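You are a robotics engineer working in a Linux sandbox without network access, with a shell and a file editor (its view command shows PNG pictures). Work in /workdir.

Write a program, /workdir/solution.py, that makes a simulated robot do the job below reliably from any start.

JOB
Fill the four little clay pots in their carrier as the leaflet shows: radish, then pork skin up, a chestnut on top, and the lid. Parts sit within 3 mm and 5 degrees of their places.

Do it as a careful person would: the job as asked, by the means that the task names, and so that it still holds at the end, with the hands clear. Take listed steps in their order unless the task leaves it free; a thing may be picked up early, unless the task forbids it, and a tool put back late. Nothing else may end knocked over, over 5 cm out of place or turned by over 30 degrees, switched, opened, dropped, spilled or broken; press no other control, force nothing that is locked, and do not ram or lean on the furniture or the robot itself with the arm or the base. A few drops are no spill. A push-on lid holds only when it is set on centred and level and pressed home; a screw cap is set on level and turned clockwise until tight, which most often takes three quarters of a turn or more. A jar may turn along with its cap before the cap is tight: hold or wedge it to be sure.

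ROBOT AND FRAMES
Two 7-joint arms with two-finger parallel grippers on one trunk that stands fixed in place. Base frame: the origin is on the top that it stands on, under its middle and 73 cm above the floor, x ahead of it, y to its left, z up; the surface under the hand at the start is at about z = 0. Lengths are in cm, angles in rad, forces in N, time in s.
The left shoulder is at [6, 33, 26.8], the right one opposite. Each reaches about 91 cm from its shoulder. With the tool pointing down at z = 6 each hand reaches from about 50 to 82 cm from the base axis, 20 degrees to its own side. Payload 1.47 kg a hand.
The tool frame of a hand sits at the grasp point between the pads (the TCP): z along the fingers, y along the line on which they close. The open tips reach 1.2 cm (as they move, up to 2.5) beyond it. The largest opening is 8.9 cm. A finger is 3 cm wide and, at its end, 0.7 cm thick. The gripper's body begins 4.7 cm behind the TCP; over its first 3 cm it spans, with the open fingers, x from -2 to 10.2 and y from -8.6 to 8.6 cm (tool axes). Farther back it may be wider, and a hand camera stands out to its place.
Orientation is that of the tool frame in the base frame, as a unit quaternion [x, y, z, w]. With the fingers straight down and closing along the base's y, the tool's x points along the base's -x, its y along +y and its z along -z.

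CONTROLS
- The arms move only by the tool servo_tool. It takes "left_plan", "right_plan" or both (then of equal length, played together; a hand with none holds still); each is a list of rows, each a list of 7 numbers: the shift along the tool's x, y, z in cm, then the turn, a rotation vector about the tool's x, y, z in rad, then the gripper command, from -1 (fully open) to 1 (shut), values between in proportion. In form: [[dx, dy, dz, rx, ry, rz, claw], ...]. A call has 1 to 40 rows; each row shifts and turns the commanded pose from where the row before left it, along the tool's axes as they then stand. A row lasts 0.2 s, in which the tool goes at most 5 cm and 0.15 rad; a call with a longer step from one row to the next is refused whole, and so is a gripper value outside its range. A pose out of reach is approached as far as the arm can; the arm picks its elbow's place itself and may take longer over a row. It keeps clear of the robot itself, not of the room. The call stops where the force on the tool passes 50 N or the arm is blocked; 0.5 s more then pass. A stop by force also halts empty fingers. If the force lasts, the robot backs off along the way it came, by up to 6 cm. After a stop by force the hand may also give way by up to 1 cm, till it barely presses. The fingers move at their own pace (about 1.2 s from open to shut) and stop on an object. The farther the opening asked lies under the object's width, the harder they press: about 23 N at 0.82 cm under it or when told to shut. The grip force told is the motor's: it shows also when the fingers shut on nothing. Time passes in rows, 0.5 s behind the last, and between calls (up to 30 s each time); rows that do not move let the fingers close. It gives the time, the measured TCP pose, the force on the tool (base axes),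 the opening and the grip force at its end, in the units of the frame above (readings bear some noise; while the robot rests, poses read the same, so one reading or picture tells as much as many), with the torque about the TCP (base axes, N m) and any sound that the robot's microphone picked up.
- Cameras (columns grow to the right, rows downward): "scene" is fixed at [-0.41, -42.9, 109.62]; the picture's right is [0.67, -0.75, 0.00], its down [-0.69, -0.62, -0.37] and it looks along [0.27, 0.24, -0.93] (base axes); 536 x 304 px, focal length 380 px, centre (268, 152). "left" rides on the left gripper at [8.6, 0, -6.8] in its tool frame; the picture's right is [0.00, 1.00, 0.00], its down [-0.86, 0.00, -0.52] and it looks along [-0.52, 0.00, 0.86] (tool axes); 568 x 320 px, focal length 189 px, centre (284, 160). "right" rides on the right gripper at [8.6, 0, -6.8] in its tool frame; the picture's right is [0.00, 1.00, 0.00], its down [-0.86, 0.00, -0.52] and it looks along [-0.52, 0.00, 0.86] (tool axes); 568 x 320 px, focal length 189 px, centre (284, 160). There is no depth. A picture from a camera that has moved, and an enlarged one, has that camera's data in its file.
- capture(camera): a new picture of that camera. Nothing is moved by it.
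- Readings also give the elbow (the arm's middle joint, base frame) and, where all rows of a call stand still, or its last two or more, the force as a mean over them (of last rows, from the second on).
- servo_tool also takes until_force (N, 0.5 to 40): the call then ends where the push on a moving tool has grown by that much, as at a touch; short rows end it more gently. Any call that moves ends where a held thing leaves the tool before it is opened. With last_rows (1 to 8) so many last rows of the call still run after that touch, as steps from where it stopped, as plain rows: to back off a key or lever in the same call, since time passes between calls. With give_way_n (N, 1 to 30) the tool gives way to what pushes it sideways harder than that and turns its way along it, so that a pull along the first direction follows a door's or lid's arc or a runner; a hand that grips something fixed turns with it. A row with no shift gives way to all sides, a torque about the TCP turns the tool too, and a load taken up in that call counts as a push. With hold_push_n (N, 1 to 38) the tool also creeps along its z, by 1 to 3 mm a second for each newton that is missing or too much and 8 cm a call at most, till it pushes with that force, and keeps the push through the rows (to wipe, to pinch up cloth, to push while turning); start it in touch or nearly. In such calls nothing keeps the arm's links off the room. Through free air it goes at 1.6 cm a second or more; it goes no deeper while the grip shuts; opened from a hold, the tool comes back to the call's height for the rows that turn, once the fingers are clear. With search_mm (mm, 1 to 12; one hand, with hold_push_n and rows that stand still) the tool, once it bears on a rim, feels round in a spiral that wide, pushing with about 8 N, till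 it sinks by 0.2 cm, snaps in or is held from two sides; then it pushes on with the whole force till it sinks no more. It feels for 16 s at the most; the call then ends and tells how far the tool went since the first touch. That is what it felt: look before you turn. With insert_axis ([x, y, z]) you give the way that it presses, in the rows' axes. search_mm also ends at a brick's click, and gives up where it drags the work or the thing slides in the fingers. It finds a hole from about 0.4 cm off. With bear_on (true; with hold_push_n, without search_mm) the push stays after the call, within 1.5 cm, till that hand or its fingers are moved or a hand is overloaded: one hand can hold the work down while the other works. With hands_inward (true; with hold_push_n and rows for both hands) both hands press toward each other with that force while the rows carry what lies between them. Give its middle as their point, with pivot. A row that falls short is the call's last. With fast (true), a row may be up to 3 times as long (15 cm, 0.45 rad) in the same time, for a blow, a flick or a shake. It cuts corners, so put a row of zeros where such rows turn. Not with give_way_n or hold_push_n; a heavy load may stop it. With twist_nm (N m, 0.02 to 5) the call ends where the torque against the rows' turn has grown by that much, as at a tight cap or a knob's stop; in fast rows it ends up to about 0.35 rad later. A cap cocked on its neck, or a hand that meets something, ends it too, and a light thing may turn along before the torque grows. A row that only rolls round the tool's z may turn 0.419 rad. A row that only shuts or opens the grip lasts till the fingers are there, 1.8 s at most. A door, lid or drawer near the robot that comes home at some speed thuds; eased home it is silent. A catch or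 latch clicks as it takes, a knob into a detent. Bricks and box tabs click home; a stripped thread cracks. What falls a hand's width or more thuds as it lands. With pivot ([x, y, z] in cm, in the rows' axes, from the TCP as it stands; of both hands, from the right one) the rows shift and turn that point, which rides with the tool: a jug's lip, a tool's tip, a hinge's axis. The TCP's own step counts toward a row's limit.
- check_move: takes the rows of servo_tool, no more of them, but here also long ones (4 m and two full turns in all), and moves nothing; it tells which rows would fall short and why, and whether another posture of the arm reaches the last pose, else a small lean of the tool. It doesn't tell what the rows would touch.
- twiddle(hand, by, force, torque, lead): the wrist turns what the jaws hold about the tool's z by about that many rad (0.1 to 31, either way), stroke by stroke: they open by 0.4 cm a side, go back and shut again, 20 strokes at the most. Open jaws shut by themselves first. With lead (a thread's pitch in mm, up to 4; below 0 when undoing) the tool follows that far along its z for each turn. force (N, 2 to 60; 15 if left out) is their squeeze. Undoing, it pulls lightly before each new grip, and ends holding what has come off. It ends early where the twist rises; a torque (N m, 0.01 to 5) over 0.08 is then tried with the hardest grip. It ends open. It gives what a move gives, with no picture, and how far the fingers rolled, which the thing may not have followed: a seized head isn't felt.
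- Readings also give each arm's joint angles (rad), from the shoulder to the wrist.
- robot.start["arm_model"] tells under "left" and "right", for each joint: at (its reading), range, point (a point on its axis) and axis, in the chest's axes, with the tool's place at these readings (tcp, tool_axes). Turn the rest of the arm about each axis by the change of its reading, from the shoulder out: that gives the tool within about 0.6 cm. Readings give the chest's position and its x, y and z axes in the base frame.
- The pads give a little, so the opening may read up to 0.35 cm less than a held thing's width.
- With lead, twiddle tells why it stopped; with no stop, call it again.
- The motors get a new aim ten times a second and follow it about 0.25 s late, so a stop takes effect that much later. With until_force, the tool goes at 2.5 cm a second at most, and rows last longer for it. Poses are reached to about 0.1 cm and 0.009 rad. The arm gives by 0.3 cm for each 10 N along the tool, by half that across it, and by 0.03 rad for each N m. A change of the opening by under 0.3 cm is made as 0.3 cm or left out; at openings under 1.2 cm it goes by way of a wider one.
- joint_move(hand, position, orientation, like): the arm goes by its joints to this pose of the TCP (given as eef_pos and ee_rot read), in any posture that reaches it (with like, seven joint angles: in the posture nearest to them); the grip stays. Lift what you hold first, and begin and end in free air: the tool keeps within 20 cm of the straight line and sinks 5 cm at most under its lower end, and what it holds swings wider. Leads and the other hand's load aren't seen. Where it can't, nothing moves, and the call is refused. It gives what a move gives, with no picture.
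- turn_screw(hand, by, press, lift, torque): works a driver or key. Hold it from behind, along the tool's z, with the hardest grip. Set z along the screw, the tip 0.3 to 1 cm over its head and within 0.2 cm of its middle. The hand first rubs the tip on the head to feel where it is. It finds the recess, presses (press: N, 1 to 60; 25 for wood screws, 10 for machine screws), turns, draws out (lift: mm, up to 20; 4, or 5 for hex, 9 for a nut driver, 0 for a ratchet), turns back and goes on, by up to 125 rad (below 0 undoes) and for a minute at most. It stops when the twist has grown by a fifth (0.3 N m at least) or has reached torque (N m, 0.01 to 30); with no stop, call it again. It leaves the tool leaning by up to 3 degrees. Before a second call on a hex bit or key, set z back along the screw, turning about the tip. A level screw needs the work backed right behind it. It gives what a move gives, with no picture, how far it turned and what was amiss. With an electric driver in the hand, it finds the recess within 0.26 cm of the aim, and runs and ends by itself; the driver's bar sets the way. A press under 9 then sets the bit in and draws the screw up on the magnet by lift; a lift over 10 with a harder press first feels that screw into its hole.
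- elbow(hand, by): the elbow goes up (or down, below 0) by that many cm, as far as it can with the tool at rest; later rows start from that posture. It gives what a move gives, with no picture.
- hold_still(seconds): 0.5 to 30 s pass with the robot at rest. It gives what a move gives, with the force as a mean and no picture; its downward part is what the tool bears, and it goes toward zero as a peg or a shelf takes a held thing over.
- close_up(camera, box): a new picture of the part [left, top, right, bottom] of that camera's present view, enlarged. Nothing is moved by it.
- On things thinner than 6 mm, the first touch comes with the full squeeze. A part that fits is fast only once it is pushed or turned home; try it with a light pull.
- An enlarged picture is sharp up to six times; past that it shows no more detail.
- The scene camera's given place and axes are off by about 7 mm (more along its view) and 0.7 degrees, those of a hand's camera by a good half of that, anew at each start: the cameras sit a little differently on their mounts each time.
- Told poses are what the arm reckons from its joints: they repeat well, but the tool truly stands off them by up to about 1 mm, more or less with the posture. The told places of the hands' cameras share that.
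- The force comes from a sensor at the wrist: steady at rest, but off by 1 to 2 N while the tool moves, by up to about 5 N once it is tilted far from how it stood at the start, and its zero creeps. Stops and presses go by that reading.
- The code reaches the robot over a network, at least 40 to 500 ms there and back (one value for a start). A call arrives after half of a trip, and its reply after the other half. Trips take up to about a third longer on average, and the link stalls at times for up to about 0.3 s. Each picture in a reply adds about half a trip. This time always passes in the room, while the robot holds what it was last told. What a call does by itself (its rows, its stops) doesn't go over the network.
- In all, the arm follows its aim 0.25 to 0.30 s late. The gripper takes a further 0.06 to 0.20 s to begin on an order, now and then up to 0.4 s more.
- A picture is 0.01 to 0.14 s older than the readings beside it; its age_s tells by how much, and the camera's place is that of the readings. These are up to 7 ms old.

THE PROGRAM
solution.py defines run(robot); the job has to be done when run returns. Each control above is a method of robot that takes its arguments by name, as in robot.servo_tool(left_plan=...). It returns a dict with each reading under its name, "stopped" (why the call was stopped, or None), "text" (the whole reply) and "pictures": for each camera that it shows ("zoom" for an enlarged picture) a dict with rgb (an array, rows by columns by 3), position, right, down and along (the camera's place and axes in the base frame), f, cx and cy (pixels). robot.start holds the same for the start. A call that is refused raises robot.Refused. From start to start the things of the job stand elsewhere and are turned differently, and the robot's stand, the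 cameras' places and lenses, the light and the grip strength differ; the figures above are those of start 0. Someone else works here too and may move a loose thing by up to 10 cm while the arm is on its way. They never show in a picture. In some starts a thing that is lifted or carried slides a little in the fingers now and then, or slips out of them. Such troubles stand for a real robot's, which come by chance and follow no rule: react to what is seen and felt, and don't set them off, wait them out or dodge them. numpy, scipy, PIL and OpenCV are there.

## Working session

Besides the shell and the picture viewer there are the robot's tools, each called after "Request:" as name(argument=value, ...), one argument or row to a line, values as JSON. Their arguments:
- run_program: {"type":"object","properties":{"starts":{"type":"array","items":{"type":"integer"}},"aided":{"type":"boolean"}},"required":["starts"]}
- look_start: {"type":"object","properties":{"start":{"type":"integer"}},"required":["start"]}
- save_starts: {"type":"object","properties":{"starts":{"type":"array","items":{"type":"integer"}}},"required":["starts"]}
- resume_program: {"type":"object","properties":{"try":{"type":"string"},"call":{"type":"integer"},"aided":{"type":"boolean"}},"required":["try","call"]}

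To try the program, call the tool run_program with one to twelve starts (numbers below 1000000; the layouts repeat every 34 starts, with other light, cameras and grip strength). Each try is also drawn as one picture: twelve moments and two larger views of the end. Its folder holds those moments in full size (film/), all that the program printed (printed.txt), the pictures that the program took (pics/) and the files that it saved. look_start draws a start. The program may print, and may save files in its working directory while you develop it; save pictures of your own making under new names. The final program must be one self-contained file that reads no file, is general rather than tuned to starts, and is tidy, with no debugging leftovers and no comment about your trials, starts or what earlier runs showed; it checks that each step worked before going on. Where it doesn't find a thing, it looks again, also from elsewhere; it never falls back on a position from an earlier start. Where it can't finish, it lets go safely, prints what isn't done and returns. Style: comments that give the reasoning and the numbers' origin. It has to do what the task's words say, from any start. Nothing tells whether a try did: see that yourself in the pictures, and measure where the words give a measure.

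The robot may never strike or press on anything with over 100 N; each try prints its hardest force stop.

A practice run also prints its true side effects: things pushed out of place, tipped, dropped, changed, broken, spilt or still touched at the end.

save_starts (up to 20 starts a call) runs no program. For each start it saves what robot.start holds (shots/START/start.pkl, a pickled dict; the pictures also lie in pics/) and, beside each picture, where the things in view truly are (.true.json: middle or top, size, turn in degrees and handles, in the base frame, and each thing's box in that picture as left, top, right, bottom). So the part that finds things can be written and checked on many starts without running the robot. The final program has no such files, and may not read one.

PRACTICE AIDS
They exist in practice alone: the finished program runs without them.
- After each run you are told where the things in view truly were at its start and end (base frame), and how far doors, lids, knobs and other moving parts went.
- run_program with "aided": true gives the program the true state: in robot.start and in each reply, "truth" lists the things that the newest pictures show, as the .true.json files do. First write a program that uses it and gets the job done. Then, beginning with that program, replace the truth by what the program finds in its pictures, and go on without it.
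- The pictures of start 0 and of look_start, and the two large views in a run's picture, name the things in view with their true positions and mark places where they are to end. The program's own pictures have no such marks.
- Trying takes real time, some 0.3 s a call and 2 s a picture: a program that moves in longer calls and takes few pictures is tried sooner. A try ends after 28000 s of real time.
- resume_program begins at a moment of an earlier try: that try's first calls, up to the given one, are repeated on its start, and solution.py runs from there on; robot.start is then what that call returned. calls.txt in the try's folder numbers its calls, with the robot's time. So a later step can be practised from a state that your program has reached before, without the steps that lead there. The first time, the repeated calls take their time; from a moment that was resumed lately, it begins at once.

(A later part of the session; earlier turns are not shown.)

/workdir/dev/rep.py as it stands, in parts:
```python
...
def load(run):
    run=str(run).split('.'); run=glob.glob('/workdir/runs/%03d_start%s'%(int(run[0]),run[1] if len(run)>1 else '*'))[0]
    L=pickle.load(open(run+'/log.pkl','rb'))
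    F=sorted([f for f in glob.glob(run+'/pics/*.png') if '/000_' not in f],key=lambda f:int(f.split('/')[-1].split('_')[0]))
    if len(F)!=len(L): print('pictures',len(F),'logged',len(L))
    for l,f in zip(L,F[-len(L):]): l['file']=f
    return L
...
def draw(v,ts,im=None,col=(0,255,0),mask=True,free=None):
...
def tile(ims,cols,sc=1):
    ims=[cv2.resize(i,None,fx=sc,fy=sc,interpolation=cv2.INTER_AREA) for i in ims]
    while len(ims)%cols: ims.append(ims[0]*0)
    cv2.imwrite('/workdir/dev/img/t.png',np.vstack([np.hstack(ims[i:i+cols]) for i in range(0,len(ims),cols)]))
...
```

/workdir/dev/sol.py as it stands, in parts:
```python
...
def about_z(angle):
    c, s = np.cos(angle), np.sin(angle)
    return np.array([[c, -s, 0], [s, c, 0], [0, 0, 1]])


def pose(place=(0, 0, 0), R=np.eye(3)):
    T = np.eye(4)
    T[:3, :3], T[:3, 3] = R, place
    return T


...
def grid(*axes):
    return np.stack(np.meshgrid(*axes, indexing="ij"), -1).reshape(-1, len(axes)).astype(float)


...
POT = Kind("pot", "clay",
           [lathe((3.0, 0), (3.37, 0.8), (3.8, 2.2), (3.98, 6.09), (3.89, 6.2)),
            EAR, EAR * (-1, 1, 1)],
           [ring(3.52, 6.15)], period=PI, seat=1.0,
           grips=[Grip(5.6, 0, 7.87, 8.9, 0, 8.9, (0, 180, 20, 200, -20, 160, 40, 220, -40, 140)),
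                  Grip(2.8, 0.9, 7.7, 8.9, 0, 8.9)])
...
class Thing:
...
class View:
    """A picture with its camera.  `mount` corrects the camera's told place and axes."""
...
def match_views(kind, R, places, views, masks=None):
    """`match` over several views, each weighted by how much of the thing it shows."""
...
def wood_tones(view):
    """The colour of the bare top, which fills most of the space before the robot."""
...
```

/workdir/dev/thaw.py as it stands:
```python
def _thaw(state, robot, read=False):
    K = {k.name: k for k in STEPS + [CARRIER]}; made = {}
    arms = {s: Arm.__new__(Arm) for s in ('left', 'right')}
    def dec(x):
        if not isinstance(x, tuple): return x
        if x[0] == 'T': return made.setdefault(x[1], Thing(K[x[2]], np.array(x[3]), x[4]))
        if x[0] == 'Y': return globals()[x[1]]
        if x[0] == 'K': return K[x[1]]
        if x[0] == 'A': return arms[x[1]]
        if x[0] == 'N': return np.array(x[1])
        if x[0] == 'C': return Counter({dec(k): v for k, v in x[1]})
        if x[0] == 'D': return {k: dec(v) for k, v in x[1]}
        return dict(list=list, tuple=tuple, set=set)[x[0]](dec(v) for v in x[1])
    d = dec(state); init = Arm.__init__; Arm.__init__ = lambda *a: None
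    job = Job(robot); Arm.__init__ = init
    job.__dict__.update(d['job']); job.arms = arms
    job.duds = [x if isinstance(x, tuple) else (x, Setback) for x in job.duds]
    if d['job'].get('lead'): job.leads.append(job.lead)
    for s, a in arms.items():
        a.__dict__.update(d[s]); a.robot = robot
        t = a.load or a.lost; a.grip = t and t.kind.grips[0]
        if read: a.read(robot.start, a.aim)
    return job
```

```bash
cd /workdir; cat dev/src/b_vision.py
```

```text
# ---------------------------------------------------------------- pictures

def ramp(values, zero, one):
    return np.clip((values - zero) / (one - zero), 0, 1)


def sample(image, pixels):
    """Interpolated values of an image at an array of (column, row) pairs."""
    flat = pixels.reshape(-1, 2).astype(np.float32)
    padded = np.resize(flat, (len(flat) // 1024 + 1, 1024, 2))   # remap takes small sides only
    values = cv2.remap(image, padded, None, cv2.INTER_LINEAR, borderMode=cv2.BORDER_REPLICATE)
    tail = image.shape[2:]
    return values.reshape((-1,) + tail)[:len(flat)].reshape(pixels.shape[:-1] + tail)


def tones(rgb):
    """Redness, blueness and lightness as log ratios: a colour cast only shifts them."""
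    r, g, b = np.moveaxis(np.log(rgb.astype(np.float32) + 6), -1, 0)
    return np.stack([r + b - 2 * g, b - r, g], -1)


class View:
    """A picture with its camera.  `mount` corrects the camera's told place and axes."""

    def __init__(self, picture, mount, wood, hand=()):
        rgb = np.asarray(picture["rgb"])
        self.size = np.array(rgb.shape[1::-1])
        self.focal = picture["f"]
        self.centre = np.array([picture["cx"], picture["cy"]]) - 0.5
        axes = np.stack([picture["right"], picture["down"], picture["along"]], 1)
        self.told = pose(picture["position"], Rotation.from_matrix(axes).as_matrix())
        self.set_mount(mount)
        self.roots = np.sqrt(rgb.astype(np.float32))     # evens out the grain of light and dark
        self.tones = cv2.GaussianBlur(tones(rgb), (0, 0), 0.8) - np.float32(wood)
        self.colours = self.classify()
        self.free = np.ones(rgb.shape[:2], np.float32)   # 0 where the hand hides the scene
        for body in hand:
            self.paint(self.free, body, 0.1)

    def classify(self):
        """Likelihood maps.  Against the wood of the top, (red, blue, light) are about:
        clay (0.4, 0, -0.6), skin (0.55, -0.1, -0.7), radish (0, 0.33, 0.45),
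        chestnut (-0.1, -0.35, 0), bamboo (-0.11, 0, 0.1), tray (0.05, 0.9, -0.3);
        the pork's fat and lean are (0, -0.1 to -0.5, -0.3 to -1.4)."""
        red, blue, light = np.moveaxis(self.tones, -1, 0)
        pale = ramp(blue, 0.1, 0.22) * ramp(blue, 0.7, 0.55) * ramp(red, 0.28, 0.16)
        skin = ramp(red, 0.08, 0.25) * ramp(blue, 0.7, 0.5)
        meat = np.maximum(skin, ramp(blue, 0.02, -0.13) * ramp(light, 0, -0.25))
        return {"clay": ramp(red, 0.14, 0.28),
                "skin": skin,
                "meat": cv2.morphologyEx(meat, cv2.MORPH_CLOSE, np.ones((5, 5))),   # over its gloss
                "white": pale * ramp(light, -0.6, -0.1),
                "gold": ramp(red, 0.22, 0.08) * ramp(blue, 0.2, -0.15),
                "bamboo": ramp(red, 0.0, -0.12) * ramp(blue, 0.25, 0.1),
                "tray": ramp(blue, 0.5, 0.7)}

    def set_mount(self, mount):
        self.camera = self.told @ pose(mount[:3], turn(mount[3:]))

    def local(self, points):
        return (points - self.camera[:3, 3]) @ self.camera[:3, :3]

    def project(self, points):
        q = self.local(points)
        return self.centre + self.focal * q[..., :2] / np.maximum(q[..., 2:], 0.05)

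    def scale(self, points):
        """Pixels to the cm at these points."""
        return self.focal / np.maximum(self.local(points)[..., 2], 0.05)

    def sees(self, pixels, free=None):
        inside = ((pixels > 2) & (pixels < self.size - 3)).all(-1)
        return inside & (sample(self.free if free is None else free, pixels) > 0.9)

    def paint(self, mask, body, margin=0.0):
        """Clears the mask where a convex body shows."""
        body = body[self.local(body)[:, 2] > 0.5]
        if len(body) >= 3:
            hull = cv2.convexHull(np.clip(self.project(body), -2e4, 2e4).astype(np.int32))
            cv2.fillConvexPoly(mask, hull, 0)
            edge = min(margin * self.scale(body.mean(0)), 20)
            cv2.polylines(mask, [hull], True, 0, int(2 * edge) + 2)

    def free_of(self, others, thing):
        """The mask of where a thing is hidden neither by the hand nor by nearer things."""
        mask, eye = self.free.copy(), self.camera[:3, 3]
        for other in others:
            holds_it = other.kind is POT and norm((other.middle - thing.middle)[:2]) < 2.5
            if other is thing or other.kind is CARRIER:
                continue
            if holds_it and thing.kind is not LID:
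                bore = np.ones_like(mask)
                self.paint(bore, apply(other.T, np.vstack([ring(3.5, 6.2), ring(3.5, 7.5)])))
                mask *= 1 - bore
            elif thing.kind is POT and norm((other.middle - thing.middle)[:2]) < 2.5 \
                    and other.kind is not LID:
                continue
            elif thing.kind is CARRIER or norm(other.middle - eye) < norm(thing.middle - eye):
                for solid in other.kind.solids:
                    self.paint(mask, apply(other.T, solid), 0.1)
        return mask


# ---------------------------------------------------------------- rough matching

COMPASS = ring(1, 0, 12)[:, :2]
# Shadows change the lightness far more than the hue, so lightness counts for little.
TONE_WEIGHTS = np.float32([1.0, 0.8, 0.3])


def match(kind, R, places, view, free=None):
    """For each place: how well the shape, turned by R (one for all, or one each), fits a patch
    of its own colour with a rim of another (0 to 1), and which share of its outline is in sight."""
    body = kind.solids[0]
    body = body[::4] if len(body) > 60 else body
    pixels = view.project(places[:, None] + body @ np.swapaxes(R, -1, -2))
    corners = np.take_along_axis(pixels, (pixels @ COMPASS.T).argmax(1)[..., None], 1)
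    rim = np.concatenate([corners, (corners + np.roll(corners, 1, 1)) / 2], 1)
    middle = rim.mean(1, keepdims=True)
    out = rim - middle
    gap = np.maximum(1.6, 0.3 * view.scale(places))[:, None, None]
    step = gap * out / (norm(out)[..., None] + 1e-6)
    inner, outer = rim - step, rim + step
    seen = view.sees(inner, free) & view.sees(outer, free)
    colour = view.colours[kind.colour_at(R)]
    change = norm((sample(view.tones, inner) - sample(view.tones, outer)) * TONE_WEIGHTS)
    own = (sample(colour, inner) + sample(colour, middle + 0.45 * out)) / 2
    value = own * (1 - np.exp(-(change / 0.22) ** 2))
    return (value * seen).sum(1) / np.maximum(seen.sum(1), 1), seen.mean(1)


def match_views(kind, R, places, views, masks=None):
    """`match` over several views, each weighted by how much of the thing it shows."""
    total, weight = np.zeros(len(places)), np.zeros(len(places))
    for view, free in zip(views, masks or [None] * len(views)):
        value, seen = match(kind, R, places, view, free)
        share = seen * (seen > 0.3)
        total, weight = total + value * share, weight + share
    return total / np.maximum(weight, 0.6), weight


def best_placing(views, probes, candidates):
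    """The (x, y, yaw) at which probe points show what they should.
    A probe is (points, function from a view to an image, weight)."""
    c, s = np.cos(candidates[:, 2:]), np.sin(candidates[:, 2:])
    total = np.zeros(len(candidates))
    for points, image_of, weight in probes:
        x, y, z = points.T
        world = np.stack([candidates[:, :1] + c * x - s * y, candidates[:, 1:2] + s * x + c * y,
                          z + 0 * c], -1).astype(np.float32)
        values, count = 0, 0
        for view in views:
            pixels = view.project(world)
            seen = view.sees(pixels)
            values = values + (sample(image_of(view), pixels) * seen).sum(1)
            count = count + seen.sum(1)
        # What is out of sight counts against a candidate.
        enough = np.maximum(count, 0.7 * len(points))
        total += weight * (values + (weight < 0) * (enough - count)) / enough
    return candidates[total.argmax()], total.max()


# ---------------------------------------------------------------- fine fitting

def outline(kind, T, view, free, spacing=0.35):
    """Points of the shape (own frame) on its visible edges, and their outward pixel normals."""
    bodies = list(kind.solids) + list(kind.marks)
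    shown = [view.project(apply(T, body)).astype(np.float32) for body in bodies]
    hulls = [cv2.convexHull(pixels, returnPoints=False)[:, 0] for pixels in shown]
    scale = view.scale(apply(T, kind.middle))
    found = []
    for i, (body, pixels, a) in enumerate(zip(bodies, shown, hulls)):
        b = np.roll(a, -1)
        sides = pixels[b] - pixels[a]
        ends = np.r_[0, np.cumsum(norm(sides))]
        count = int(np.clip(ends[-1] / scale / spacing, 54, 96))
        at = (np.arange(count) + 0.5) * ends[-1] / count
        k = np.clip(np.searchsorted(ends, at) - 1, 0, len(a) - 1)
        share = ((at - ends[k]) / np.maximum(norm(sides[k]), 1e-6))[:, None]
        spots = pixels[a[k]] + share * sides[k]
        normals = sides[k][:, ::-1] * (1, -1) / np.maximum(norm(sides[k]), 1e-6)[:, None]
        normals *= np.sign(np.sum(normals * (spots - spots.mean(0))))
        keep = view.sees(spots, free)
        for j in range(len(kind.solids)):
            if i != j and i < len(kind.solids) and not (kind is LID and i == 1):
                other = shown[j][hulls[j]]
                keep &= [cv2.pointPolygonTest(other, (float(u), float(v)), True) < -0.05 * scale
                         for u, v in spots]
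        points = body[a[k]] + share * (body[b[k]] - body[a[k]])
        found.append((points[keep], normals[keep], np.full(keep.sum(), i)))
    return [np.concatenate(column) for column in zip(*found)]


def find_edges(view, colour, pixels, normals, reach):
    """Along each normal, the offset in pixels of the likeliest edge, and whether there is one."""
    steps = np.arange(-np.ceil(reach) - 4, np.ceil(reach) + 4.1, 1.0 if reach > 8 else 0.5)
    pitch = steps[1] - steps[0]
    lines = pixels[:, None] + steps[:, None] * normals[:, None]
    across = normals[:, None, ::-1] * (1, -1)
    profile = np.mean([sample(view.roots, lines + k * across) for k in (-2, -1, 0, 1, 2)], 0)
    slope = norm(gaussian_filter1d(profile, 1 / pitch, axis=1, order=1, mode="nearest")) / pitch
    # An edge with the thing's colour inside and another outside beats a shadow's edge.
    own = view.colours[colour]
    shift = 3 * normals[:, None]
    value = np.sqrt(slope) * (0.6 + sample(own, lines - shift) * (1 - sample(own, lines + shift)))
    peak = (slope >= np.roll(slope, 1, 1)) & (slope >= np.roll(slope, -1, 1)) & (slope > 0.08)
    value *= peak * (abs(steps) <= reach) * (1 - 0.3 * (steps / reach) ** 2)
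    k = np.clip(value.argmax(1), 1, len(steps) - 2)
    rows = np.arange(len(k))
    a, b, c = slope[rows, k - 1], slope[rows, k], slope[rows, k + 1]
    between = np.clip(0.5 * (a - c) / np.minimum(a - 2 * b + c, -1e-9), -0.5, 0.5)
    return steps[k] + pitch * between, value[rows, k] > 0


def fit(thing, views, masks, freedom, reaches=(0.5, 0.3, 0.2, 0.12, 0.1), axes=np.eye(3)):
    """Moves a shape till its outline lies on the pictures' edges.

    `freedom` holds the expected errors of the first guess: three shifts and three turns
    along `axes`.  The score is the share of the outline that ends within 0.6 mm of an edge.
    """
    kind, centre = thing.kind, thing.middle

    def moved(x):
        R = turn(axes @ x[3:])
        return pose(centre - R @ centre + axes @ x[:3], R) @ thing.T

    x, freedom = np.zeros(6), np.asarray(freedom, float)
    for reach in reaches:
        T = moved(x)
        nudged = [moved(x + 1e-3 * e) for e in np.eye(6)]
        slopes, gaps, tolerances, total = [], [], [], 0
        for view, free in zip(views, masks):
            points, normals, _ = outline(kind, T, view, free)
            if len(points) == 0:
                continue
            scale, pixels = view.scale(apply(T, kind.middle)), view.project(apply(T, points))
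            offsets, ok = find_edges(view, kind.colour, pixels, normals, max(reach * scale, 2))
            slope = [np.sum((view.project(apply(N, points)) - pixels) * normals, 1) for N in nudged]
            slopes.append(np.stack(slope, 1)[ok] / scale / 1e-3)
            gaps.append(offsets[ok] / scale)
            tolerances.append(np.full(ok.sum(), max(0.06, 0.8 / scale)))
            total += len(points)
        if total < 12:
            return Thing(kind, T, 0.0)
        J, gap, step = np.vstack(slopes), np.concatenate(gaps), np.zeros(6)
        for width in (reach, reach / 2, reach / 4, reach / 4):
            # Neighbouring edge points err together, so each counts as good to 0.1 only.
            weight = 1 / (1 + ((gap - J @ step) / width) ** 2) / 0.1 ** 2
            step = np.linalg.solve((J.T * weight) @ J + np.diag(freedom ** -2),
                                   (J.T * weight) @ gap - x / freedom ** 2)
        x = x + step
        miss = (gap - J @ step) / np.concatenate(tolerances)
    extent = max(total, 30)
    return Thing(kind, moved(x), np.exp(-miss ** 2).sum() / extent, extent)


IN_PLACE = (0.1, 0.1, 0.05, 0.004, 0.004, 0.01)
ON_A_SURFACE = (1, 1, 0.15, 0.004, 0.004, 0.3)
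IN_A_POT = (1, 1, 1.5, 0.004, 0.004, 0.3)
ANY_WAY = (1, 1, 1, 0.1, 0.1, 0.3)


def spun(thing, angle):
    """The same thing turned about its own upright axis."""
    return Thing(thing.kind, thing.T @ pose(R=about_z(angle)))


def refit(guess, views, masks, freedom, wide=False):
    """The best fit from first guesses round a pose: gloss can fool the search by colour.
    A wide search covers all the room that there is in a pot, at every yaw."""
    period = guess.kind.period
    shifts = np.vstack([np.zeros(3), ring(0.5, 0, 6)] + [ring(1.1, 0, 12)] * wide)
    turns = np.arange(0, period, PI / 12) if wide else (0, 0.2, -0.2)
    starts = [spun(Thing(guess.kind, pose(shift) @ guess.T), angle)
              for shift in shifts for angle in (turns if period else (0,))]
    fits = [fit(start, views, masks, freedom, (0.3, 0.2, 0.12)) for start in starts]
    return fit(max(fits, key=lambda t: t.score), views, masks, freedom, (0.12, 0.1))


def refit_chestnut(guess, view, free):
    """A chestnut in its pot, seen from above.  One picture tells the distance badly, so the fit
    is moved along the line of sight to the known height."""
    thing = refit(guess, [view], [free], IN_A_POT, wide=True)
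    sight = apply(thing.T, (0, 0, CHESTNUT.height)) - view.camera[:3, 3]
    thing.T[:3, 3] += sight * (CHESTNUT.seat - thing.T[2, 3]) / sight[2]
    return thing


# For radish and pork: a mix of red, green and blue that falls off across the outline of the top,
# to 0.6 or less, and rims just inside and outside that outline.
TOPS = {RADISH: ((-0.5, 1, 0), [ring(radius, 1.5) for radius in (1.89, 2.14)]),
        PORK: ((1, -1, 0), [sides(half, np.linspace(-1.1, 1.1, 12), 2.3) for half in (1.6, 1.76)])}


def refit_top(guess, view):
    """Radish or pork anywhere in its pot, seen from above.  Gloss, and the grain of the dark round
    it, can make stronger edges than its own; but only its own fall off outward all the way round.
    The score is the share of the outline that does."""
    kind = guess.kind
    mix, rims = TOPS[kind]
    image = cv2.GaussianBlur(view.roots @ np.float32(mix), (0, 0), 1.2)
    rims = [rim + (0, 0, kind.seat) for rim in rims]
    probes = [(rim, lambda _: image, weight) for rim, weight in zip(rims, (1, -1))]
    best, steps = np.r_[guess.T[:2, 3], yaw_of(guess.T)], np.linspace(-1, 1, 25)
    for reach, swing in ((1.7, kind.period / 2), (0.18, kind.period / 20)):
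        near = best + grid(reach * steps, reach * steps, np.unique(swing * steps))
        best, _ = best_placing([view], probes, near)
    T = pose((*best[:2], 0), about_z(best[2]))
    inner, outer = (sample(image, view.project(apply(T, rim))) for rim in rims)
    return Thing(kind, raised(T, kind.seat), np.mean(outer < 0.7 * inner))


def with_ears(pot, views):
    """The pot turned so that there is clay where its ears are, and none just beside them."""
    def clay(T, sideways):
        points = apply(T, grid((-4.45, 4.45), sideways, (4.95,)))
        return sum(np.mean(sample(view.colours["clay"], view.project(points))
                           * view.sees(view.project(points))) for view in views)

    return max((spun(pot, angle) for angle in np.arange(0, PI, 0.03)),
               key=lambda t: clay(t.T, (-0.6, 0, 0.6)) - clay(t.T, (-1.3, 1.3)))


def refit_pot(old, views, masks):
    """A pot in its recess, which may have been turned.  One fit finds ears up to 0.1 rad away."""
    freedom = (1, 1, 0.1, 0.004, 0.004, 0.1)
    pot = fit(old, views, masks, freedom)
    rivals = [fit(spun(pot, angle), views, masks, freedom, (0.3, 0.2, 0.12, 0.1))
              for angle in np.arange(1, 26) * PI / 26]
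    rival = max(rivals, key=lambda t: t.score * t.extent)
    return rival if rival.score > pot.score + 0.04 else pot


def tipped(thing, vector):
    """The same thing turned about its middle, by a turn given in its own axes."""
    R, middle = turn(vector), thing.kind.middle
    return Thing(thing.kind, thing.T @ pose(middle - R @ middle, R), thing.score, thing.extent)


def skin_side(pork, views):
    """Above 0 if the model has the skin on the true side.  Pork has nearly the same outline
    either way up, but on its sides a pale band of fat lies 0.6 to 1.1 under the skin."""
    bands = grid((1.68,), (-0.8, -0.4, 0, 0.4, 0.8), (1.65, 1.85, 2.05, 1.0, 0.8, 0.6))
    total = 0
    for view, side in itertools.product(views, range(4)):
        T = spun(pork, side * PI / 2).T
        sight = view.camera[:3, 3] - pork.middle
        facing = max(T[:3, 0] @ sight / norm(sight) - 0.25, 0)
        pixels = view.project(apply(T, bands))
        pale = (sample(view.tones, pixels) @ (-1, 0, 1)).reshape(5, 2, 3).mean((0, 2))
        total += facing * view.sees(pixels).all() * (pale[0] - pale[1])
    return total


def looks_red(thing, view):
    """Whether a thing's top is red, where it does not glint.  The pot's floor, radish, pork and
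    chestnut are red (0.28 or more) and not red (0.17 or less) by turns."""
    top = lathe(*[(radius, thing.kind.height) for radius in (0.4, 0.7, 1.0)])
    return np.percentile(sample(view.tones, view.project(apply(thing.T, top)))[:, 0], 70) > 0.225


def locate(guess, views, masks, spread=2.0):
    """The pose of a thing that lies within `spread` of a guess, at any yaw."""
    kind = guess.kind
    steps = np.linspace(-spread, spread, 17)
    places = guess.T[:3, 3] + grid(steps, steps, (0,))
    turns = np.arange(0, kind.period, PI / 12) if kind.period else [0]
    tried = [spun(guess, a).T[:3, :3] for a in (turns if kind is PORK else [0])]
    values = np.array([match_views(kind, R, places, views, masks)[0] for R in tried])
    i, j = np.unravel_index(values.argmax(), values.shape)
    if values[i, j] < 0.15:
        return Thing(kind, guess.T, 0.0)
    thing = fit(Thing(kind, pose(places[j], tried[i])), views, masks, ON_A_SURFACE)
    if kind is POT:
        thing = fit(with_ears(thing, views), views, masks, ON_A_SURFACE, (0.35, 0.25))
    if kind is CHESTNUT:
        thing = max((fit(spun(thing, a), views, masks, ON_A_SURFACE, (0.3, 0.15))
                     for a in turns), key=lambda t: t.score * t.extent)
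    return fit(thing, views, masks, ON_A_SURFACE, (0.2, 0.12, 0.1))


def candidates(kind, centre, spread, views, masks, terrain):
    """Rough poses of a thing that rests on the terrain, in any attitude, within `spread` of
    a point.  Random poses are tried; the best ones are kept and shaken, less each round."""
    random, count = np.random.default_rng(0), 6000
    shell = kind.points[::3] - kind.middle
    poses = np.tile(np.eye(4), (count, 1, 1))       # these have their origin at the thing's middle
    poses[:, :3, :3] = Rotation.from_quat(random.normal(size=(count, 4))).as_matrix()
    poses[:, :2, 3] = centre[:2] + random.uniform(-spread, spread, (count, 2))
    poses[:, 2, 3] = terrain.overlap(poses, 0.8 * shell, 0) + random.uniform(0, 1.5, count)
    for shake in (0.9, 0.6, 0.4, 0.3, 0.2, 0.15, 0):
        R = poses[:, :3, :3]
        values, weight = match_views(kind, R, poses[:, :3, 3] - R @ kind.middle, views, masks)
        sunk = np.maximum(terrain.overlap(poses, 0.5 * shell, 0), 0)
        afloat = np.maximum(-terrain.overlap(poses, shell, 0.6, RIM) - 0.4, 0)
        values = values * np.minimum(weight / 2, 1) - 0.3 * (sunk + afloat)
        # Keeping the best of each small cell keeps rival places and attitudes alive.
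        order = np.argsort(-values)
        cells = np.round(np.c_[poses[order, :3, 3] / 1.5, R[order, :, 2] * 2.5])
        best = poses[order[np.sort(np.unique(cells, axis=0, return_index=True)[1])[:120]]]
        poses = np.repeat(best, 20, 0)
        noise = shake * random.normal(size=(len(poses), 6))
        noise[::20] = 0
        poses[:, :3, 3] += noise[:, :3]
        poses[:, :3, :3] = turn(0.6 * noise[:, 3:]) @ poses[:, :3, :3]
    found = []
    for T in best:
        if sum(norm(t.middle - T[:3, 3]) < kind.radius for t in found) < 7:
            found.append(Thing(kind, T @ pose(-kind.middle)))
    return found[:18]


def locate_toppled(guesses, views, others):
    """The best fit from rough poses, each also taken the other way up."""
    kind, loosely = guesses[0].kind, (1, 1, 1, 0.4, 0.4, 0.4)

    def refined(things, reaches, keep):
        fits = [fit(t, views, [view.free_of(others, t) for view in views], loosely, reaches)
                for t in things]
        # A pose that is mostly hidden is easily matched by chance.
        fits.sort(key=lambda t: t.score * min(t.extent, 40 * len(views)), reverse=True)
        return fits[:keep]

    best = refined(guesses + [tipped(t, (PI, 0, 0)) for t in guesses], (0.5, 0.3, 0.2), 4)
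    if kind is POT:
        best = [spun(t, a) for t in best[:2] for a in np.arange(0, PI, PI / 10)]
    elif kind is PORK:
        best += [tipped(t, v) for t in best for v in ring(PI / 2, 0, 4)]
    elif kind is CHESTNUT:      # nearly a ball: only a close fit tells how it lies
        best += [tipped(best[0], v) for v in Rotation.create_group("I").as_rotvec()]
    thing = refined(refined(best, (0.35, 0.25, 0.15), 4), (0.15, 0.12, 0.1), 1)[0]
    if kind is PORK and skin_side(thing, views) < 0 or kind is RADISH and thing.T[2, 2] < 0:
        thing = refined([tipped(thing, (PI, 0, 0))], (0.15, 0.12, 0.1), 1)[0]
    return thing


def fit_mount(views, carrier):
    """The camera's error on its mount, from pictures of the empty carrier taken all round.
    Gives the mount, the carrier's pose and the share of hole edges that agree with both."""
    def unpack(x):
        for view in views:
            view.set_mount(x[:6])
        return pose((x[6], x[7], 0), about_z(x[8]))

    x = np.r_[np.zeros(6), carrier.T[:2, 3], yaw_of(carrier.T)]
    # The mount is said to be off by about 4 mm and 0.4 degrees.
    prior = np.array([0.5, 0.5, 0.5, 0.008, 0.008, 0.008])
    starts = []
    for view in views:      # each picture finds the holes by itself, wherever the mount puts them
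        view.set_mount(x[:6])
        near = grid(*[np.arange(-2, 2.1, 0.2) + at for at in x[6:8]], x[8] + np.arange(-3, 4) / 50)
        (cx, cy, yaw), _ = best_placing([view], carrier_probes([False] * 4), near)
        rough = Thing(CARRIER, pose((cx, cy, 0), about_z(yaw)))
        starts.append(fit(rough, [view], [view.free], (1, 1, 1, 0.01, 0.01, 0.1)).T)
    for reach in (0.15, 0.1, 0.1):
        marks = []
        for view, T in zip(views, starts):
            points, normals, part = outline(CARRIER, T, view, view.free)
            pixels = view.project(apply(T, points))
            scale = view.scale(T[:3, 3])
            offsets, ok = find_edges(view, "bamboo", pixels, normals, max(reach * scale, 2))
            ok &= part > 0
            edges = pixels + offsets[:, None] * normals
            marks.append((points[ok], normals[ok], edges[ok], scale))

        def misses(x):
            T = unpack(x)
            return np.concatenate(
                [np.sum((view.project(apply(T, points)) - found) * normals, 1) / scale
                 for view, (points, normals, found, scale) in zip(views, marks)]
                + [0.03 * x[:6] / prior])

        x = least_squares(misses, x, loss="soft_l1", f_scale=0.03).x
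        starts = [unpack(x)] * len(views)
    return x[:6], starts[0], np.mean(abs(misses(x)) < 0.06)


def carrier_probes(filled):
    """Bamboo inside its edge and none outside; a dark rim in each empty recess, else a pot."""
    def colour(name):
        return lambda view: view.colours[name]

    def light(view):
        return np.clip(view.tones[..., 2], -0.7, 0.6) + 0.7

    def rings(radius, z, wanted):
        return [ring(radius, z, 8) + place for place, f in zip(RECESSES, filled) if f == wanted]

    probes = [(sides(half, np.linspace(-8, 8, 5), 2), colour("bamboo"), weight)
              for half, weight in ((9.9, 1), (11.4, -1))]
    if any(filled):
        probes.append((np.vstack(rings(3.6, 7.2, True)), colour("clay"), 0.5 * sum(filled)))
    if not all(filled):
        weight = 0.5 * (4 - sum(filled))
        probes += [(np.vstack(rings(4.1, 2, False)), light, weight),
                   (np.vstack(rings(3.3, 2, False)), light, -weight)]
    return probes


# The leaflet stands behind the trays: 41.5 wide, leaning back by 30 degrees, 26.4 high.
LEAFLET_HALF, LEAFLET_TOP, LEAFLET_RUN = 20.75, 26.4, 0.565


def on_leaflet(ys, zs):
    """Points of its face, from the middle of its foot."""
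    points = grid((0,), ys, zs)
    points[:, 0] = LEAFLET_RUN * points[:, 2]
    return points


def leaflet_probes():
    """White paper along its foot; none before it, beside it or in its three darkest drawings."""
    def paper(view):
        return view.colours["white"]

    across = np.linspace(-19, 19, 20)
    beside = [side * (LEAFLET_HALF + gap) for side in (1, -1) for gap in (1.5, 3, 4.5)]
    drawings = [on_leaflet((-17, -15, -13), (4, 6, 8)), on_leaflet((-6.5, -5, -3.5), (5.5, 7.5)),
                on_leaflet((13.5, 15, 16.5), (16, 18))]
    return [(on_leaflet(across, (0.6, 1.0)), paper, 1),
            (on_leaflet(across, range(2, 24, 3)), paper, 2),
            (grid((-0.9, -1.6), across, (0,)), paper, -1),
            (on_leaflet(beside, (1, 2.5)), paper, -1),
            (np.vstack(drawings), paper, -1)]


def wood_tones(view):
    """The colour of the bare top, which fills most of the space before the robot."""
    pixels = view.project(grid(np.arange(14, 46), np.arange(-50, 50), (0,)))
    values = sample(view.tones, pixels[view.sees(pixels)])
    wood = np.median(values, 0)
    for _ in range(3):
        wood = np.median(values[norm((values - wood) * TONE_WEIGHTS) < 0.25], 0)
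    return wood
```

Request:
run_program(
  starts=[97],
)

```text
start 97: the program ran to its end; ended at 1100 s after 659 calls; force stops 0; side effects: none; picture: runs/054_start97/film.png
truly, at the start (base frame, cm): bamboo carrier middle [26.2, -19.6, 1.0], turned -85.0 degrees; little clay pot middle [18.9, 0.9, 3.1], turned 16.0 degrees; radish round middle [43.0, 13.3, 1.3], turned -90.0 degrees; braised pork square middle [42.8, -17.4, 1.8], turned -86.0 degrees; glazed chestnut middle [27.4, -59.4, 1.4], turned -93.0 degrees; little clay lid middle [19.8, -39.1, 1.9], turned -88.0 degrees; little clay pot middle [15.5, 13.5, 3.1], turned -103.0 degrees; radish round middle [43.0, 6.1, 1.3], turned -90.0 degrees; braised pork square middle [42.8, -24.0, 1.8], turned -96.0 degrees; glazed chestnut middle [33.3, -59.8, 1.4], turned -43.0 degrees; little clay pot middle [32.3, -1.3, 3.1], turned 0.0 degrees; radish round middle [43.0, -1.1, 1.3], turned -90.0 degrees; braised pork square middle [42.8, -30.6, 1.8], turned -88.0 degrees; glazed chestnut middle [39.3, -60.0, 1.4], turned 7.0 degrees; little clay lid middle [33.1, -39.4, 1.9], turned -91.0 degrees; little clay pot middle [29.4, 13.5, 3.1], turned -1.0 degrees
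truly, at the end (base frame, cm): bamboo carrier middle [26.2, -19.6, 1.0], turned -85.0 degrees; little clay pot middle [20.5, -14.9, 4.1], turned -85.0 degrees; radish round middle [30.8, -14.1, 2.4], turned -126.0 degrees; braised pork square middle [21.5, -25.3, 4.4], turned 5.0 degrees; little clay lid middle [30.8, -14.0, 8.5], turned -33.0 degrees; little clay pot middle [30.8, -14.0, 4.1], turned -85.0 degrees; radish round middle [31.8, -24.4, 2.4], turned -120.0 degrees; braised pork square middle [20.4, -14.9, 4.4], turned -84.0 degrees; little clay lid middle [31.7, -24.3, 8.5], turned 14.0 degrees; little clay pot middle [21.5, -25.3, 4.1], turned -85.0 degrees; radish round middle [20.5, -15.0, 2.4], turned -119.0 degrees; little clay lid middle [20.4, -15.0, 8.5], turned -27.0 degrees; little clay pot middle [31.7, -24.3, 4.1], turned -85.0 degrees; radish round middle [21.6, -25.2, 2.4], turned -119.0 degrees; little clay lid middle [21.5, -25.4, 8.5], turned -31.0 degrees
done [5, 5, 5, 5] time 1099.5 | real 1480 s
```

```bash
cd /workdir; grep -n -E "examine|match " runs/054_start97/log.txt | head -12; sed -n 1,5p runs/053_start97/calls.txt | cut -c1-200; grep -n -E "close_up|capture" runs/053_start97/calls.txt | awk '{print $1,$2,$3,$4,$5,$6}' | sed -n 30,110p | cut -c1-80 | paste - - ; ls runs/053_start97/pics | grep png | tr '\n' ' '
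```

```text
22:examine pot(33.00,-0.32,0.00|-85 t0 s0.72) pot(32.28,-1.26,0.05|-0 t0 s0.91)
23:   match 0.89 floor 0.05
33:examine pot(29.00,13.68,0.00|-85 t0 s0.73) pot(29.33,13.50,0.06|-1 t0 s0.83)
34:   match 0.91 floor 0.06
44:examine pot(15.50,13.18,0.00|-85 t0 s0.82) pot(15.43,13.42,0.05|77 t0 s0.87)
45:   match 0.89 floor 0.05
55:examine pot(18.50,-3.82,0.00|-85 t0 s0.87) pot(18.49,-3.90,0.08|-25 t0 s0.88)
56:   match 0.87 floor 0.08
66:examine radish(43.00,-8.82,0.48|-85 t0 s0.83) radish(42.97,-8.29,0.55|-80 t0 s0.98)
67:   match 0.93 floor 0.07
78:examine radish(43.00,-1.32,0.48|-85 t0 s0.89) radish(42.94,-1.04,0.53|-83 t0 s0.98)
79:   match 0.96 floor 0.05
1 1.3 s servo_tool
2 3.1 s servo_tool
3 3.4 s check_move
4 6.6 s servo_tool
5 6.9 s check_move
123:123 207.6 s close_up  	126:126 210.7 s capture  
129:129 213.4 s close_up  	132:132 216.7 s close_up  
135:135 221.4 s close_up  	138:138 227.6 s close_up  
142:142 234.1 s close_up  	145:145 237.2 s close_up  
148:148 242.8 s capture  	151:151 246.5 s close_up  
155:155 250.5 s close_up  	160:160 258.1 s close_up  
163:163 266.7 s capture  	169:169 277.8 s close_up  
173:173 283.6 s close_up  	176:176 287.6 s capture  
179:179 292.8 s close_up  	182:182 295.7 s close_up  
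187:187 305.8 s close_up  	190:190 312.4 s capture  
196:196 323.7 s close_up  	199:199 326.5 s close_up  
202:202 329.8 s capture  	205:205 332.5 s capture  
208:208 336.4 s capture  	211:211 339.7 s capture  
215:215 345.8 s capture  	218:218 349.8 s capture  
224:224 357.7 s capture  	227:227 362.4 s capture  
230:230 368.0 s capture  	233:233 370.8 s close_up  
236:236 373.6 s close_up  	239:239 379.9 s close_up  
242:242 386.2 s close_up  	246:246 392.4 s close_up  
249:249 395.5 s close_up  	256:256 403.6 s capture  
259:259 406.6 s close_up  	262:262 409.7 s close_up  
265:265 412.9 s capture  	268:268 416.7 s capture  
272:272 422.0 s capture  	275:275 426.3 s capture  
278:278 430.0 s capture  	286:286 436.9 s capture  
295:295 460.2 s capture  	299:299 466.2 s close_up  
302:302 469.1 s close_up  	305:305 473.9 s capture  
309:309 478.6 s capture  	312:312 482.1 s capture  
315:315 485.7 s capture  	318:318 491.0 s capture  
321:321 496.0 s capture  	324:324 502.2 s capture  
327:327 506.0 s capture  	330:330 514.4 s close_up  
334:334 518.8 s close_up  	337:337 526.4 s capture  
340:340 531.5 s capture  	344:344 536.4 s capture  
348:348 541.5 s capture  	351:351 548.2 s capture  
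355:355 558.7 s capture  	359:359 563.2 s close_up  
362:362 568.2 s close_up  	365:365 573.0 s close_up  
368:368 579.3 s close_up  	372:372 586.5 s close_up  
375:375 589.6 s close_up  	378:378 594.3 s close_up  
381:381 600.5 s close_up  	384:384 611.2 s capture  
387:387 616.4 s capture  	390:390 620.3 s capture  
393:393 623.9 s capture  	396:396 630.4 s capture  
400:400 640.8 s capture  	403:403 643.4 s close_up  
406:406 648.5 s close_up  	
000_left.png 000_right.png 000_scene.png 012_left.png 016_left.png 019_left.png 023_zoom.png 027_zoom.png 031_zoom.png 034_zoom.png 038_zoom.png 042_zoom.png 045_left.png 049_left.png 061_right.png 066_zoom.png 069_zoom.png 073_zoom.png 076_zoom.png 081_zoom.png 085_zoom.png 088_right.png 092_right.png 104_left.png 109_zoom.png 112_zoom.png 118_zoom.png 122_left.png 130_zoom.png 133_zoom.png 137_left.png 140_zoom.png 148_zoom.png 152_left.png 155_zoom.png 158_zoom.png 161_zoom.png 165_zoom.png 170_zoom.png 173_zoom.png 176_left.png 180_zoom.png 184_zoom.png 189_zoom.png 193_left.png 199_zoom.png 204_zoom.png 207_left.png 210_zoom.png 213_zoom.png 219_zoom.png 222_left.png 229_zoom.png 232_zoom.png 235_left.png 238_left.png 242_left.png 245_left.png 249_left.png 252_left.png 259_left.png 262_left.png 265_left.png 268_zoom.png 271_zoom.png 275_zoom.png 278_zoom.png 282_zoom.png 285_zoom.png 293_left.png 296_zoom.png 299_zoom.png 302_left.png 305_left.png 310_left.png 313_left.png 316_left.png 324_left.png 334_right.png 338_zoom.png 341_zoom.png 345_right.png 349_right.png 352_right.png 355_right.png 358_right.png 362_right.png 365_right.png 368_right.png 371_zoom.png 375_zoom.png 379_right.png 382_right.png 386_right.png 390_right.png 393_right.png 398_right.png 402_zoom.png 405_zoom.png 408_zoom.png 411_zoom.png 415_zoom.png 419_zoom.png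 422_zoom.png 425_zoom.png 428_right.png 431_right.png 434_right.png 438_right.png 441_right.png 445_right.png 448_zoom.png 451_zoom.png 456_zoom.png 459_zoom.png 462_zoom.png 465_zoom.png 468_zoom.png 471_zoom.png 475_right.png 478_right.png 482_right.png 486_right.png 489_right.png 493_zoom.png 496_zoom.png 500_right.png 503_zoom.png 506_zoom.png 510_zoom.png 513_zoom.png 516_zoom.png 519_zoom.png 522_zoom.png 526_zoom.png 530_right.png 537_right.png 540_right.png 543_right.png 547_right.png 551_right.png 554_right.png 558_right.png 561_zoom.png 
```

```bash
cd /workdir/dev; cat t24.py | head -40; cat src/a_shapes.py | sed -n 1,254p
```

```text
from rep import *
import json
def pic(run,n):
    f=glob.glob('/workdir/runs/%s/pics/%03d_*.png'%(run,n))[0]; d=json.load(open(f[:-3]+'json')); d['rgb']=cv2.imread(f)[...,::-1].copy(); return d
run='051_start65'
wr=wood_tones(View(pic(run,61),np.zeros(6),0)); wl=wood_tones(View(pic(run,12),np.zeros(6),0))
ims=[]
if __name__=='__main__':
  for n,xy in ((462,(25.2,-14.6)),(473,(25.2,-14.6)),(485,(25.2,-14.6)),(510,(25.3,-25)),(521,(25.3,-25)),(565,(25.3,-25)),(599,(35.8,-24.9)),(610,(35.8,-24.9))):
    p=pic(run,n); v=View(p,np.zeros(6),wr); v.rgb=p['rgb']
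    pot=Thing(POT,pose((*xy,1),about_z(np.radians(91))))
    pot=refit_pot(pot,[v],[v.free])
    g=Thing(PORK,pose((*pot.T[:2,3],3.1),about_z(np.radians(-89))))
    m=[v.free_of([pot],g)]
    a=refit(g,[v],m,IN_A_POT); b=refit(g,[v],m,IN_A_POT,wide=True)
    print(n,show(pot),show(a),a.extent,show(b),b.extent)
    v.rgb=(255*(v.rgb/255.)**0.6).astype('u1')
    im=draw(v,[a],mask=False); im=draw(v,[b],im,(0,255,255)); ims.append(im[40:280,160:420])
  tile(ims,4,1.4)
"""Fill four clay pots in their carrier as the leaflet shows.

The order is the leaflet's: the pots into the recesses with their ears in line,
then radish, pork (skin up, square to the carrier), chestnuts and lids.

Only the hand cameras are used.  A wide picture says roughly where things are;
the known shape of a thing is then fitted to its outline in enlarged pictures:
before it is picked up, while it is held, and after it has been set down.
Lengths are in cm, angles in rad, poses are 4 x 4 matrices in the base frame.
"""
import itertools
from collections import Counter
from contextlib import contextmanager, suppress
from dataclasses import dataclass
from functools import lru_cache

import cv2
import numpy as np
from scipy.ndimage import gaussian_filter1d
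from scipy.optimize import least_squares
from scipy.spatial import ConvexHull
from scipy.spatial.transform import Rotation

PI = np.pi


class Setback(Exception):
    """A step did not work out; the scene is looked at afresh and the step tried again."""


class OutOfReach(Setback):
    """This arm has no way to do the step; the other one may."""


class NoRoom(OutOfReach):
    """The fingers cannot get round a part."""


class Mistaken(Setback):
    """What seemed to be a part is not, or does not lie as it seemed to."""


# ---------------------------------------------------------------- geometry

def turn(vector):
    return Rotation.from_rotvec(vector).as_matrix()


def turn_vector(R):
    return Rotation.from_matrix(R).as_rotvec()


def about_z(angle):
    c, s = np.cos(angle), np.sin(angle)
    return np.array([[c, -s, 0], [s, c, 0], [0, 0, 1]])


def pose(place=(0, 0, 0), R=np.eye(3)):
    T = np.eye(4)
    T[:3, :3], T[:3, 3] = R, place
    return T


def apply(T, points):
    return np.asarray(points) @ T[:3, :3].T + T[:3, 3]


def inverse(T):
    return pose(-T[:3, :3].T @ T[:3, 3], T[:3, :3].T)


def raised(T, height):
    return pose((0, 0, height)) @ T


def wrap(angle, period=2 * PI):
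    return (angle + period / 2) % period - period / 2


def yaw_of(T):
    """The turn about the vertical that is left when the tilt is taken out."""
    return np.arctan2(T[1, 0] - T[0, 1], T[0, 0] + T[1, 1])


def tilt_of(T):
    return np.arccos(np.clip(T[2, 2], -1, 1))


def norm(vectors):
    return np.linalg.norm(vectors, axis=-1)


def apart(A, B):
    """Level distance between two poses."""
    return norm(A[:2, 3] - B[:2, 3])


def cheapest_first(entries):
    return [item for _, item in sorted(entries, key=lambda entry: entry[0])]


def grid(*axes):
    return np.stack(np.meshgrid(*axes, indexing="ij"), -1).reshape(-1, len(axes)).astype(float)


def ring(radius, z, count=48):
    a = np.arange(count) * 2 * PI / count
    return np.stack([radius * np.cos(a), radius * np.sin(a), np.full(count, float(z))], 1)


def lathe(*profile):
    return np.vstack([ring(radius, z) for radius, z in profile])


def square(half, corner, z):
    """A level square with rounded corners."""
    arc = ring(corner, z, 24)[:7] + [half - corner, half - corner, 0]
    return np.vstack([arc @ about_z(k * PI / 2).T for k in range(4)])


def sides(half, along, z):
    """Points on the four sides of a level square."""
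    return np.vstack([grid((half,), along, (z,)) @ about_z(k * PI / 2).T for k in range(4)])


# ---------------------------------------------------------------- the things

@dataclass(eq=False)
class Grip:
    """A way to hold a thing."""
    touch: float            # height above its foot at which the pads take it
    depth: float            # how far beyond the TCP that point lies on the pads
    width: float            # the jaws' reading when it is held
    opening: float          # the openings asked: to go round it, to hold it, to let it go
    squeeze: float
    release: float
    yaws: tuple = tuple(range(0, 360, 15))      # of the hand against the thing, in degrees

    def hold(self, yaw, pitch, aside=0.0, deeper=0.0):
        """The hand's pose in the thing's own frame."""
        return pose((0, 0, self.touch), pointing(np.radians(yaw), pitch)) \
            @ pose((aside, 0, deeper - self.depth))


@dataclass(eq=False)
class Kind:
    """A shape, with its origin under its middle, and the ways to hold it.

    Sizes were measured in enlarged pictures and by the width of the jaws.
    """
    name: str
    colour: str
    solids: list            # convex bodies, the main one first
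    marks: list = ()        # edges that show inside the outline
    period: float = 0       # it looks the same after this turn; 0 for a round thing
    seat: float = 0         # height of its foot when in place
    sure: float = 0.7       # its outline scores 0.07 or more above this; look-alikes stay below
    grips: list = ()        # the first one puts it in place; others serve when it has toppled

    def __post_init__(self):
        self.points = np.vstack(self.solids)
        self.height = self.points[:, 2].max()
        self.radius = norm(self.solids[0][:, :2]).max()
        self.middle = np.array([0, 0, self.solids[0][:, 2].max() / 2])

    def colour_at(self, R):
        """Toppled pork shows more than its skin."""
        return "meat" if self.colour == "skin" and np.min(R[..., 2, 2]) < 0.9 else self.colour


# The recesses lie 10.4 apart, 3.7 in radius and 1 deep, in a board 21.2 square and 2 thick.
RECESSES = grid((5.2, -5.2), (5.2, -5.2), (0,))
CARRIER = Kind("carrier", "bamboo", [square(10.6, 1.2, 2.0)],
               [ring(3.7, 2.0) + place for place in RECESSES], period=PI / 2)

# The ears span 9.4, more than the jaws open: the pads stay 45 degrees or more away from them.
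EAR = np.vstack([grid((3.7, 4.5), (-0.9, 0.9), (4.85, 5.05)),
                 grid((3.7, 4.7), (-0.7, 0.7), (4.85, 5.05)),
                 grid((3.7, 4.5), (-0.7, 0.7), (4.7, 5.2))])
POT = Kind("pot", "clay",
           [lathe((3.0, 0), (3.37, 0.8), (3.8, 2.2), (3.98, 6.09), (3.89, 6.2)),
            EAR, EAR * (-1, 1, 1)],
           [ring(3.52, 6.15)], period=PI, seat=1.0,
           grips=[Grip(5.6, 0, 7.87, 8.9, 0, 8.9, (0, 180, 20, 200, -20, 160, 40, 220, -40, 140)),
                  Grip(2.8, 0.9, 7.7, 8.9, 0, 8.9)])

# Food is held 0.2 under its width, which the motor tells as 4 to 7 N.
RADISH = Kind("radish", "white", [lathe((1.95, 0), (2.1, 0.15), (2.1, 1.35), (1.95, 1.5))],
              seat=1.6, sure=0.67, grips=[Grip(1.15, 2.0, 4.19, 5.4, 4.0, 4.6)])

PORK = Kind("pork", "skin",
            [np.vstack([square(1.28, 0.25, 0), square(1.66, 0.52, 0.5),
                        square(1.66, 0.59, 2.35), square(1.33, 0.4, 2.59)])],
            period=PI / 2, seat=3.1, sure=0.63,
            grips=[Grip(1.5, 1.9, 3.3, 4.4, 3.12, 3.8, (0, 90, 180, 270))])

# The hull of a chestnut lying on its flat side with its tip along x, in tenths of a mm.
# Its width has a minimum at each grip listed, so the jaws do not turn it as they close.
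CHESTNUT = Kind("chestnut", "gold", [np.array([
    [23, 57, 0], [-68, 50, 3], [30, -59, 6], [-47, -80, 8], [-18, 139, 22], [14, 131, 22],
    [-70, 124, 28], [91, -57, 30], [-122, -60, 30], [-153, 8, 34], [-125, 89, 35], [103, 62, 42],
    [133, -15, 54], [-82, -117, 56], [-12, -133, 58], [127, -41, 61], [135, 26, 64],
    [22, 139, 65], [-159, 30, 74], [-130, -97, 87], [117, 54, 92], [-48, -141, 94],
    [-152, -40, 101], [-91, -126, 104], [110, -72, 108], [44, 128, 110], [92, -88, 119],
    [23, -131, 120], [119, -35, 123], [-114, 101, 125], [-135, 54, 134], [-4, 135, 135],
    [-43, -132, 146], [-98, 104, 147], [-38, 121, 161], [93, -3, 167], [-81, -98, 168],
    [-118, 0, 173], [66, -50, 173], [59, 43, 178], [-51, -90, 180], [-97, 14, 192],
    [-58, 65, 194], [-34, -20, 204]]) / 100],
    period=2 * PI, seat=5.7, sure=0.72,
    grips=[Grip(0.9, 1.9, 2.7, 3.6, 2.75, 3.3, (-45, 135, 18.5, 198.5, -81, 99))])

# The lid's plug, 0.6 tall, has about 1 mm of play in the pot's bore.  It is held by its knob,
# or across its rim when the knob is underneath.
LID = Kind("lid", "clay",
           [lathe((3.4, 0), (4.0, 0.62), (4.02, 0.9), (3.0, 1.45), (1.0, 2.0)),
            lathe((0.6, 2.5), (0.95, 2.9), (0.95, 3.45), (0.7, 3.7))],
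           seat=6.6, sure=0.63,
           grips=[Grip(3.2, 1.6, 1.88, 3.6, 0, 3.2), Grip(0.8, 0.9, 7.95, 8.9, 0, 8.9)])

STEPS = [POT, RADISH, PORK, CHESTNUT, LID]
FOOD = [RADISH, PORK, CHESTNUT]
TRAY, RIM = 0.48, 1.0       # the heights of the food trays' floors and rims


@dataclass(eq=False)
class Thing:
    kind: Kind
    T: np.ndarray
    score: float = 0        # how well it matched the pictures, 0 to 1
    extent: int = 0         # how many points of its outline were in sight

    @property
    def middle(self):
        return apply(self.T, self.kind.middle)

    def turn_to(self, T):
        """The least turn about the vertical after which it looks as it would at that pose."""
        period = self.kind.period
        return wrap(yaw_of(T) - yaw_of(self.T), period) if period else 0.0


def hand_bodies(width):
    """The hand as convex bodies in the tool frame: pads, their backs, links, housing, camera."""
    tip = np.interp(width, (0, 3, 4.2, 5.8, 8, 8.9), (2.45, 2.5, 2.39, 2.2, 1.58, 1.25))
    y = width / 2
    finger = [grid((-1.55, 1.55), (y, y + 0.7), (tip - 4.1, tip)),
              grid((-0.9, 0.9), (y, y + 1.35), (tip - 4.1, tip - 0.85)),
              np.vstack([grid((-1.55, 1.55), (y, y + 1.6), (tip - 4.0,)),
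                         grid((-1.55, 1.55), (2.5, min(y + 5, 8.6)), (tip - 7.4, -8))])]
    return finger + [body * (1, -1, 1) for body in finger] + [
        grid((-2.2, 3.9), (-5.3, 5.3), (-15, -4.7)),
        grid((3.9, 11.3), (-2.2, 2.2), (-11, -6.3)),
        grid((-5.9, -2.2), (-3, 3), (-13, -8)),
        grid((-5, 5), (-5, 5), (-32, -15))]
```

```bash
cd /workdir/dev; cat > t36.py <<'E'
from rep import *
import json
def pic(run,n):
    f=glob.glob('/workdir/runs/%s/pics/%03d_*.png'%(run,n))[0]; d=json.load(open(f[:-3]+'json')); d['rgb']=cv2.imread(f)[...,::-1].copy(); return d
run='053_start97'
wl=wood_tones(View(pic(run,12),np.zeros(6),0))
if __name__=='__main__':
  ims=[]
  pot=Thing(POT,pose((29.4,13.5,0),about_z(0)))
  for n in map(int,sys.argv[1:]):
    p=pic(run,n); v=View(p,np.zeros(6),wl); v.rgb=p['rgb']
    st=(-0.7,0,0.7)
    val,sh=match_views(POT,about_z(np.radians(-85)),pot.T[:3,3]+grid(st,st,(0,)),[v])
    print(n,np.round(val.max(),2),np.round(sh.min(),2))
    im=draw(v,[pot],mask=False); cv2.putText(im,str(n),(3,16),0,0.6,(0,255,255),2); ims.append(im)
  tile(ims,3,0.8)
E
python3 t36.py 45 49 104 137 176 207 235 238 242 245 249 252 259 262 265
```

```text
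45 0.74 1.0
49 0.8 1.0
104 0.5 1.0
137 0.71 1.0
176 0.8 0.54
207 0.84 1.0
235 0.72 1.0
238 0.82 1.0
242 0.79 1.0
245 0.79 1.0
249 0.63 0.67
252 0.31 1.0
259 0.0 0.0
262 0.0 0.0
265 0.84 1.0
```

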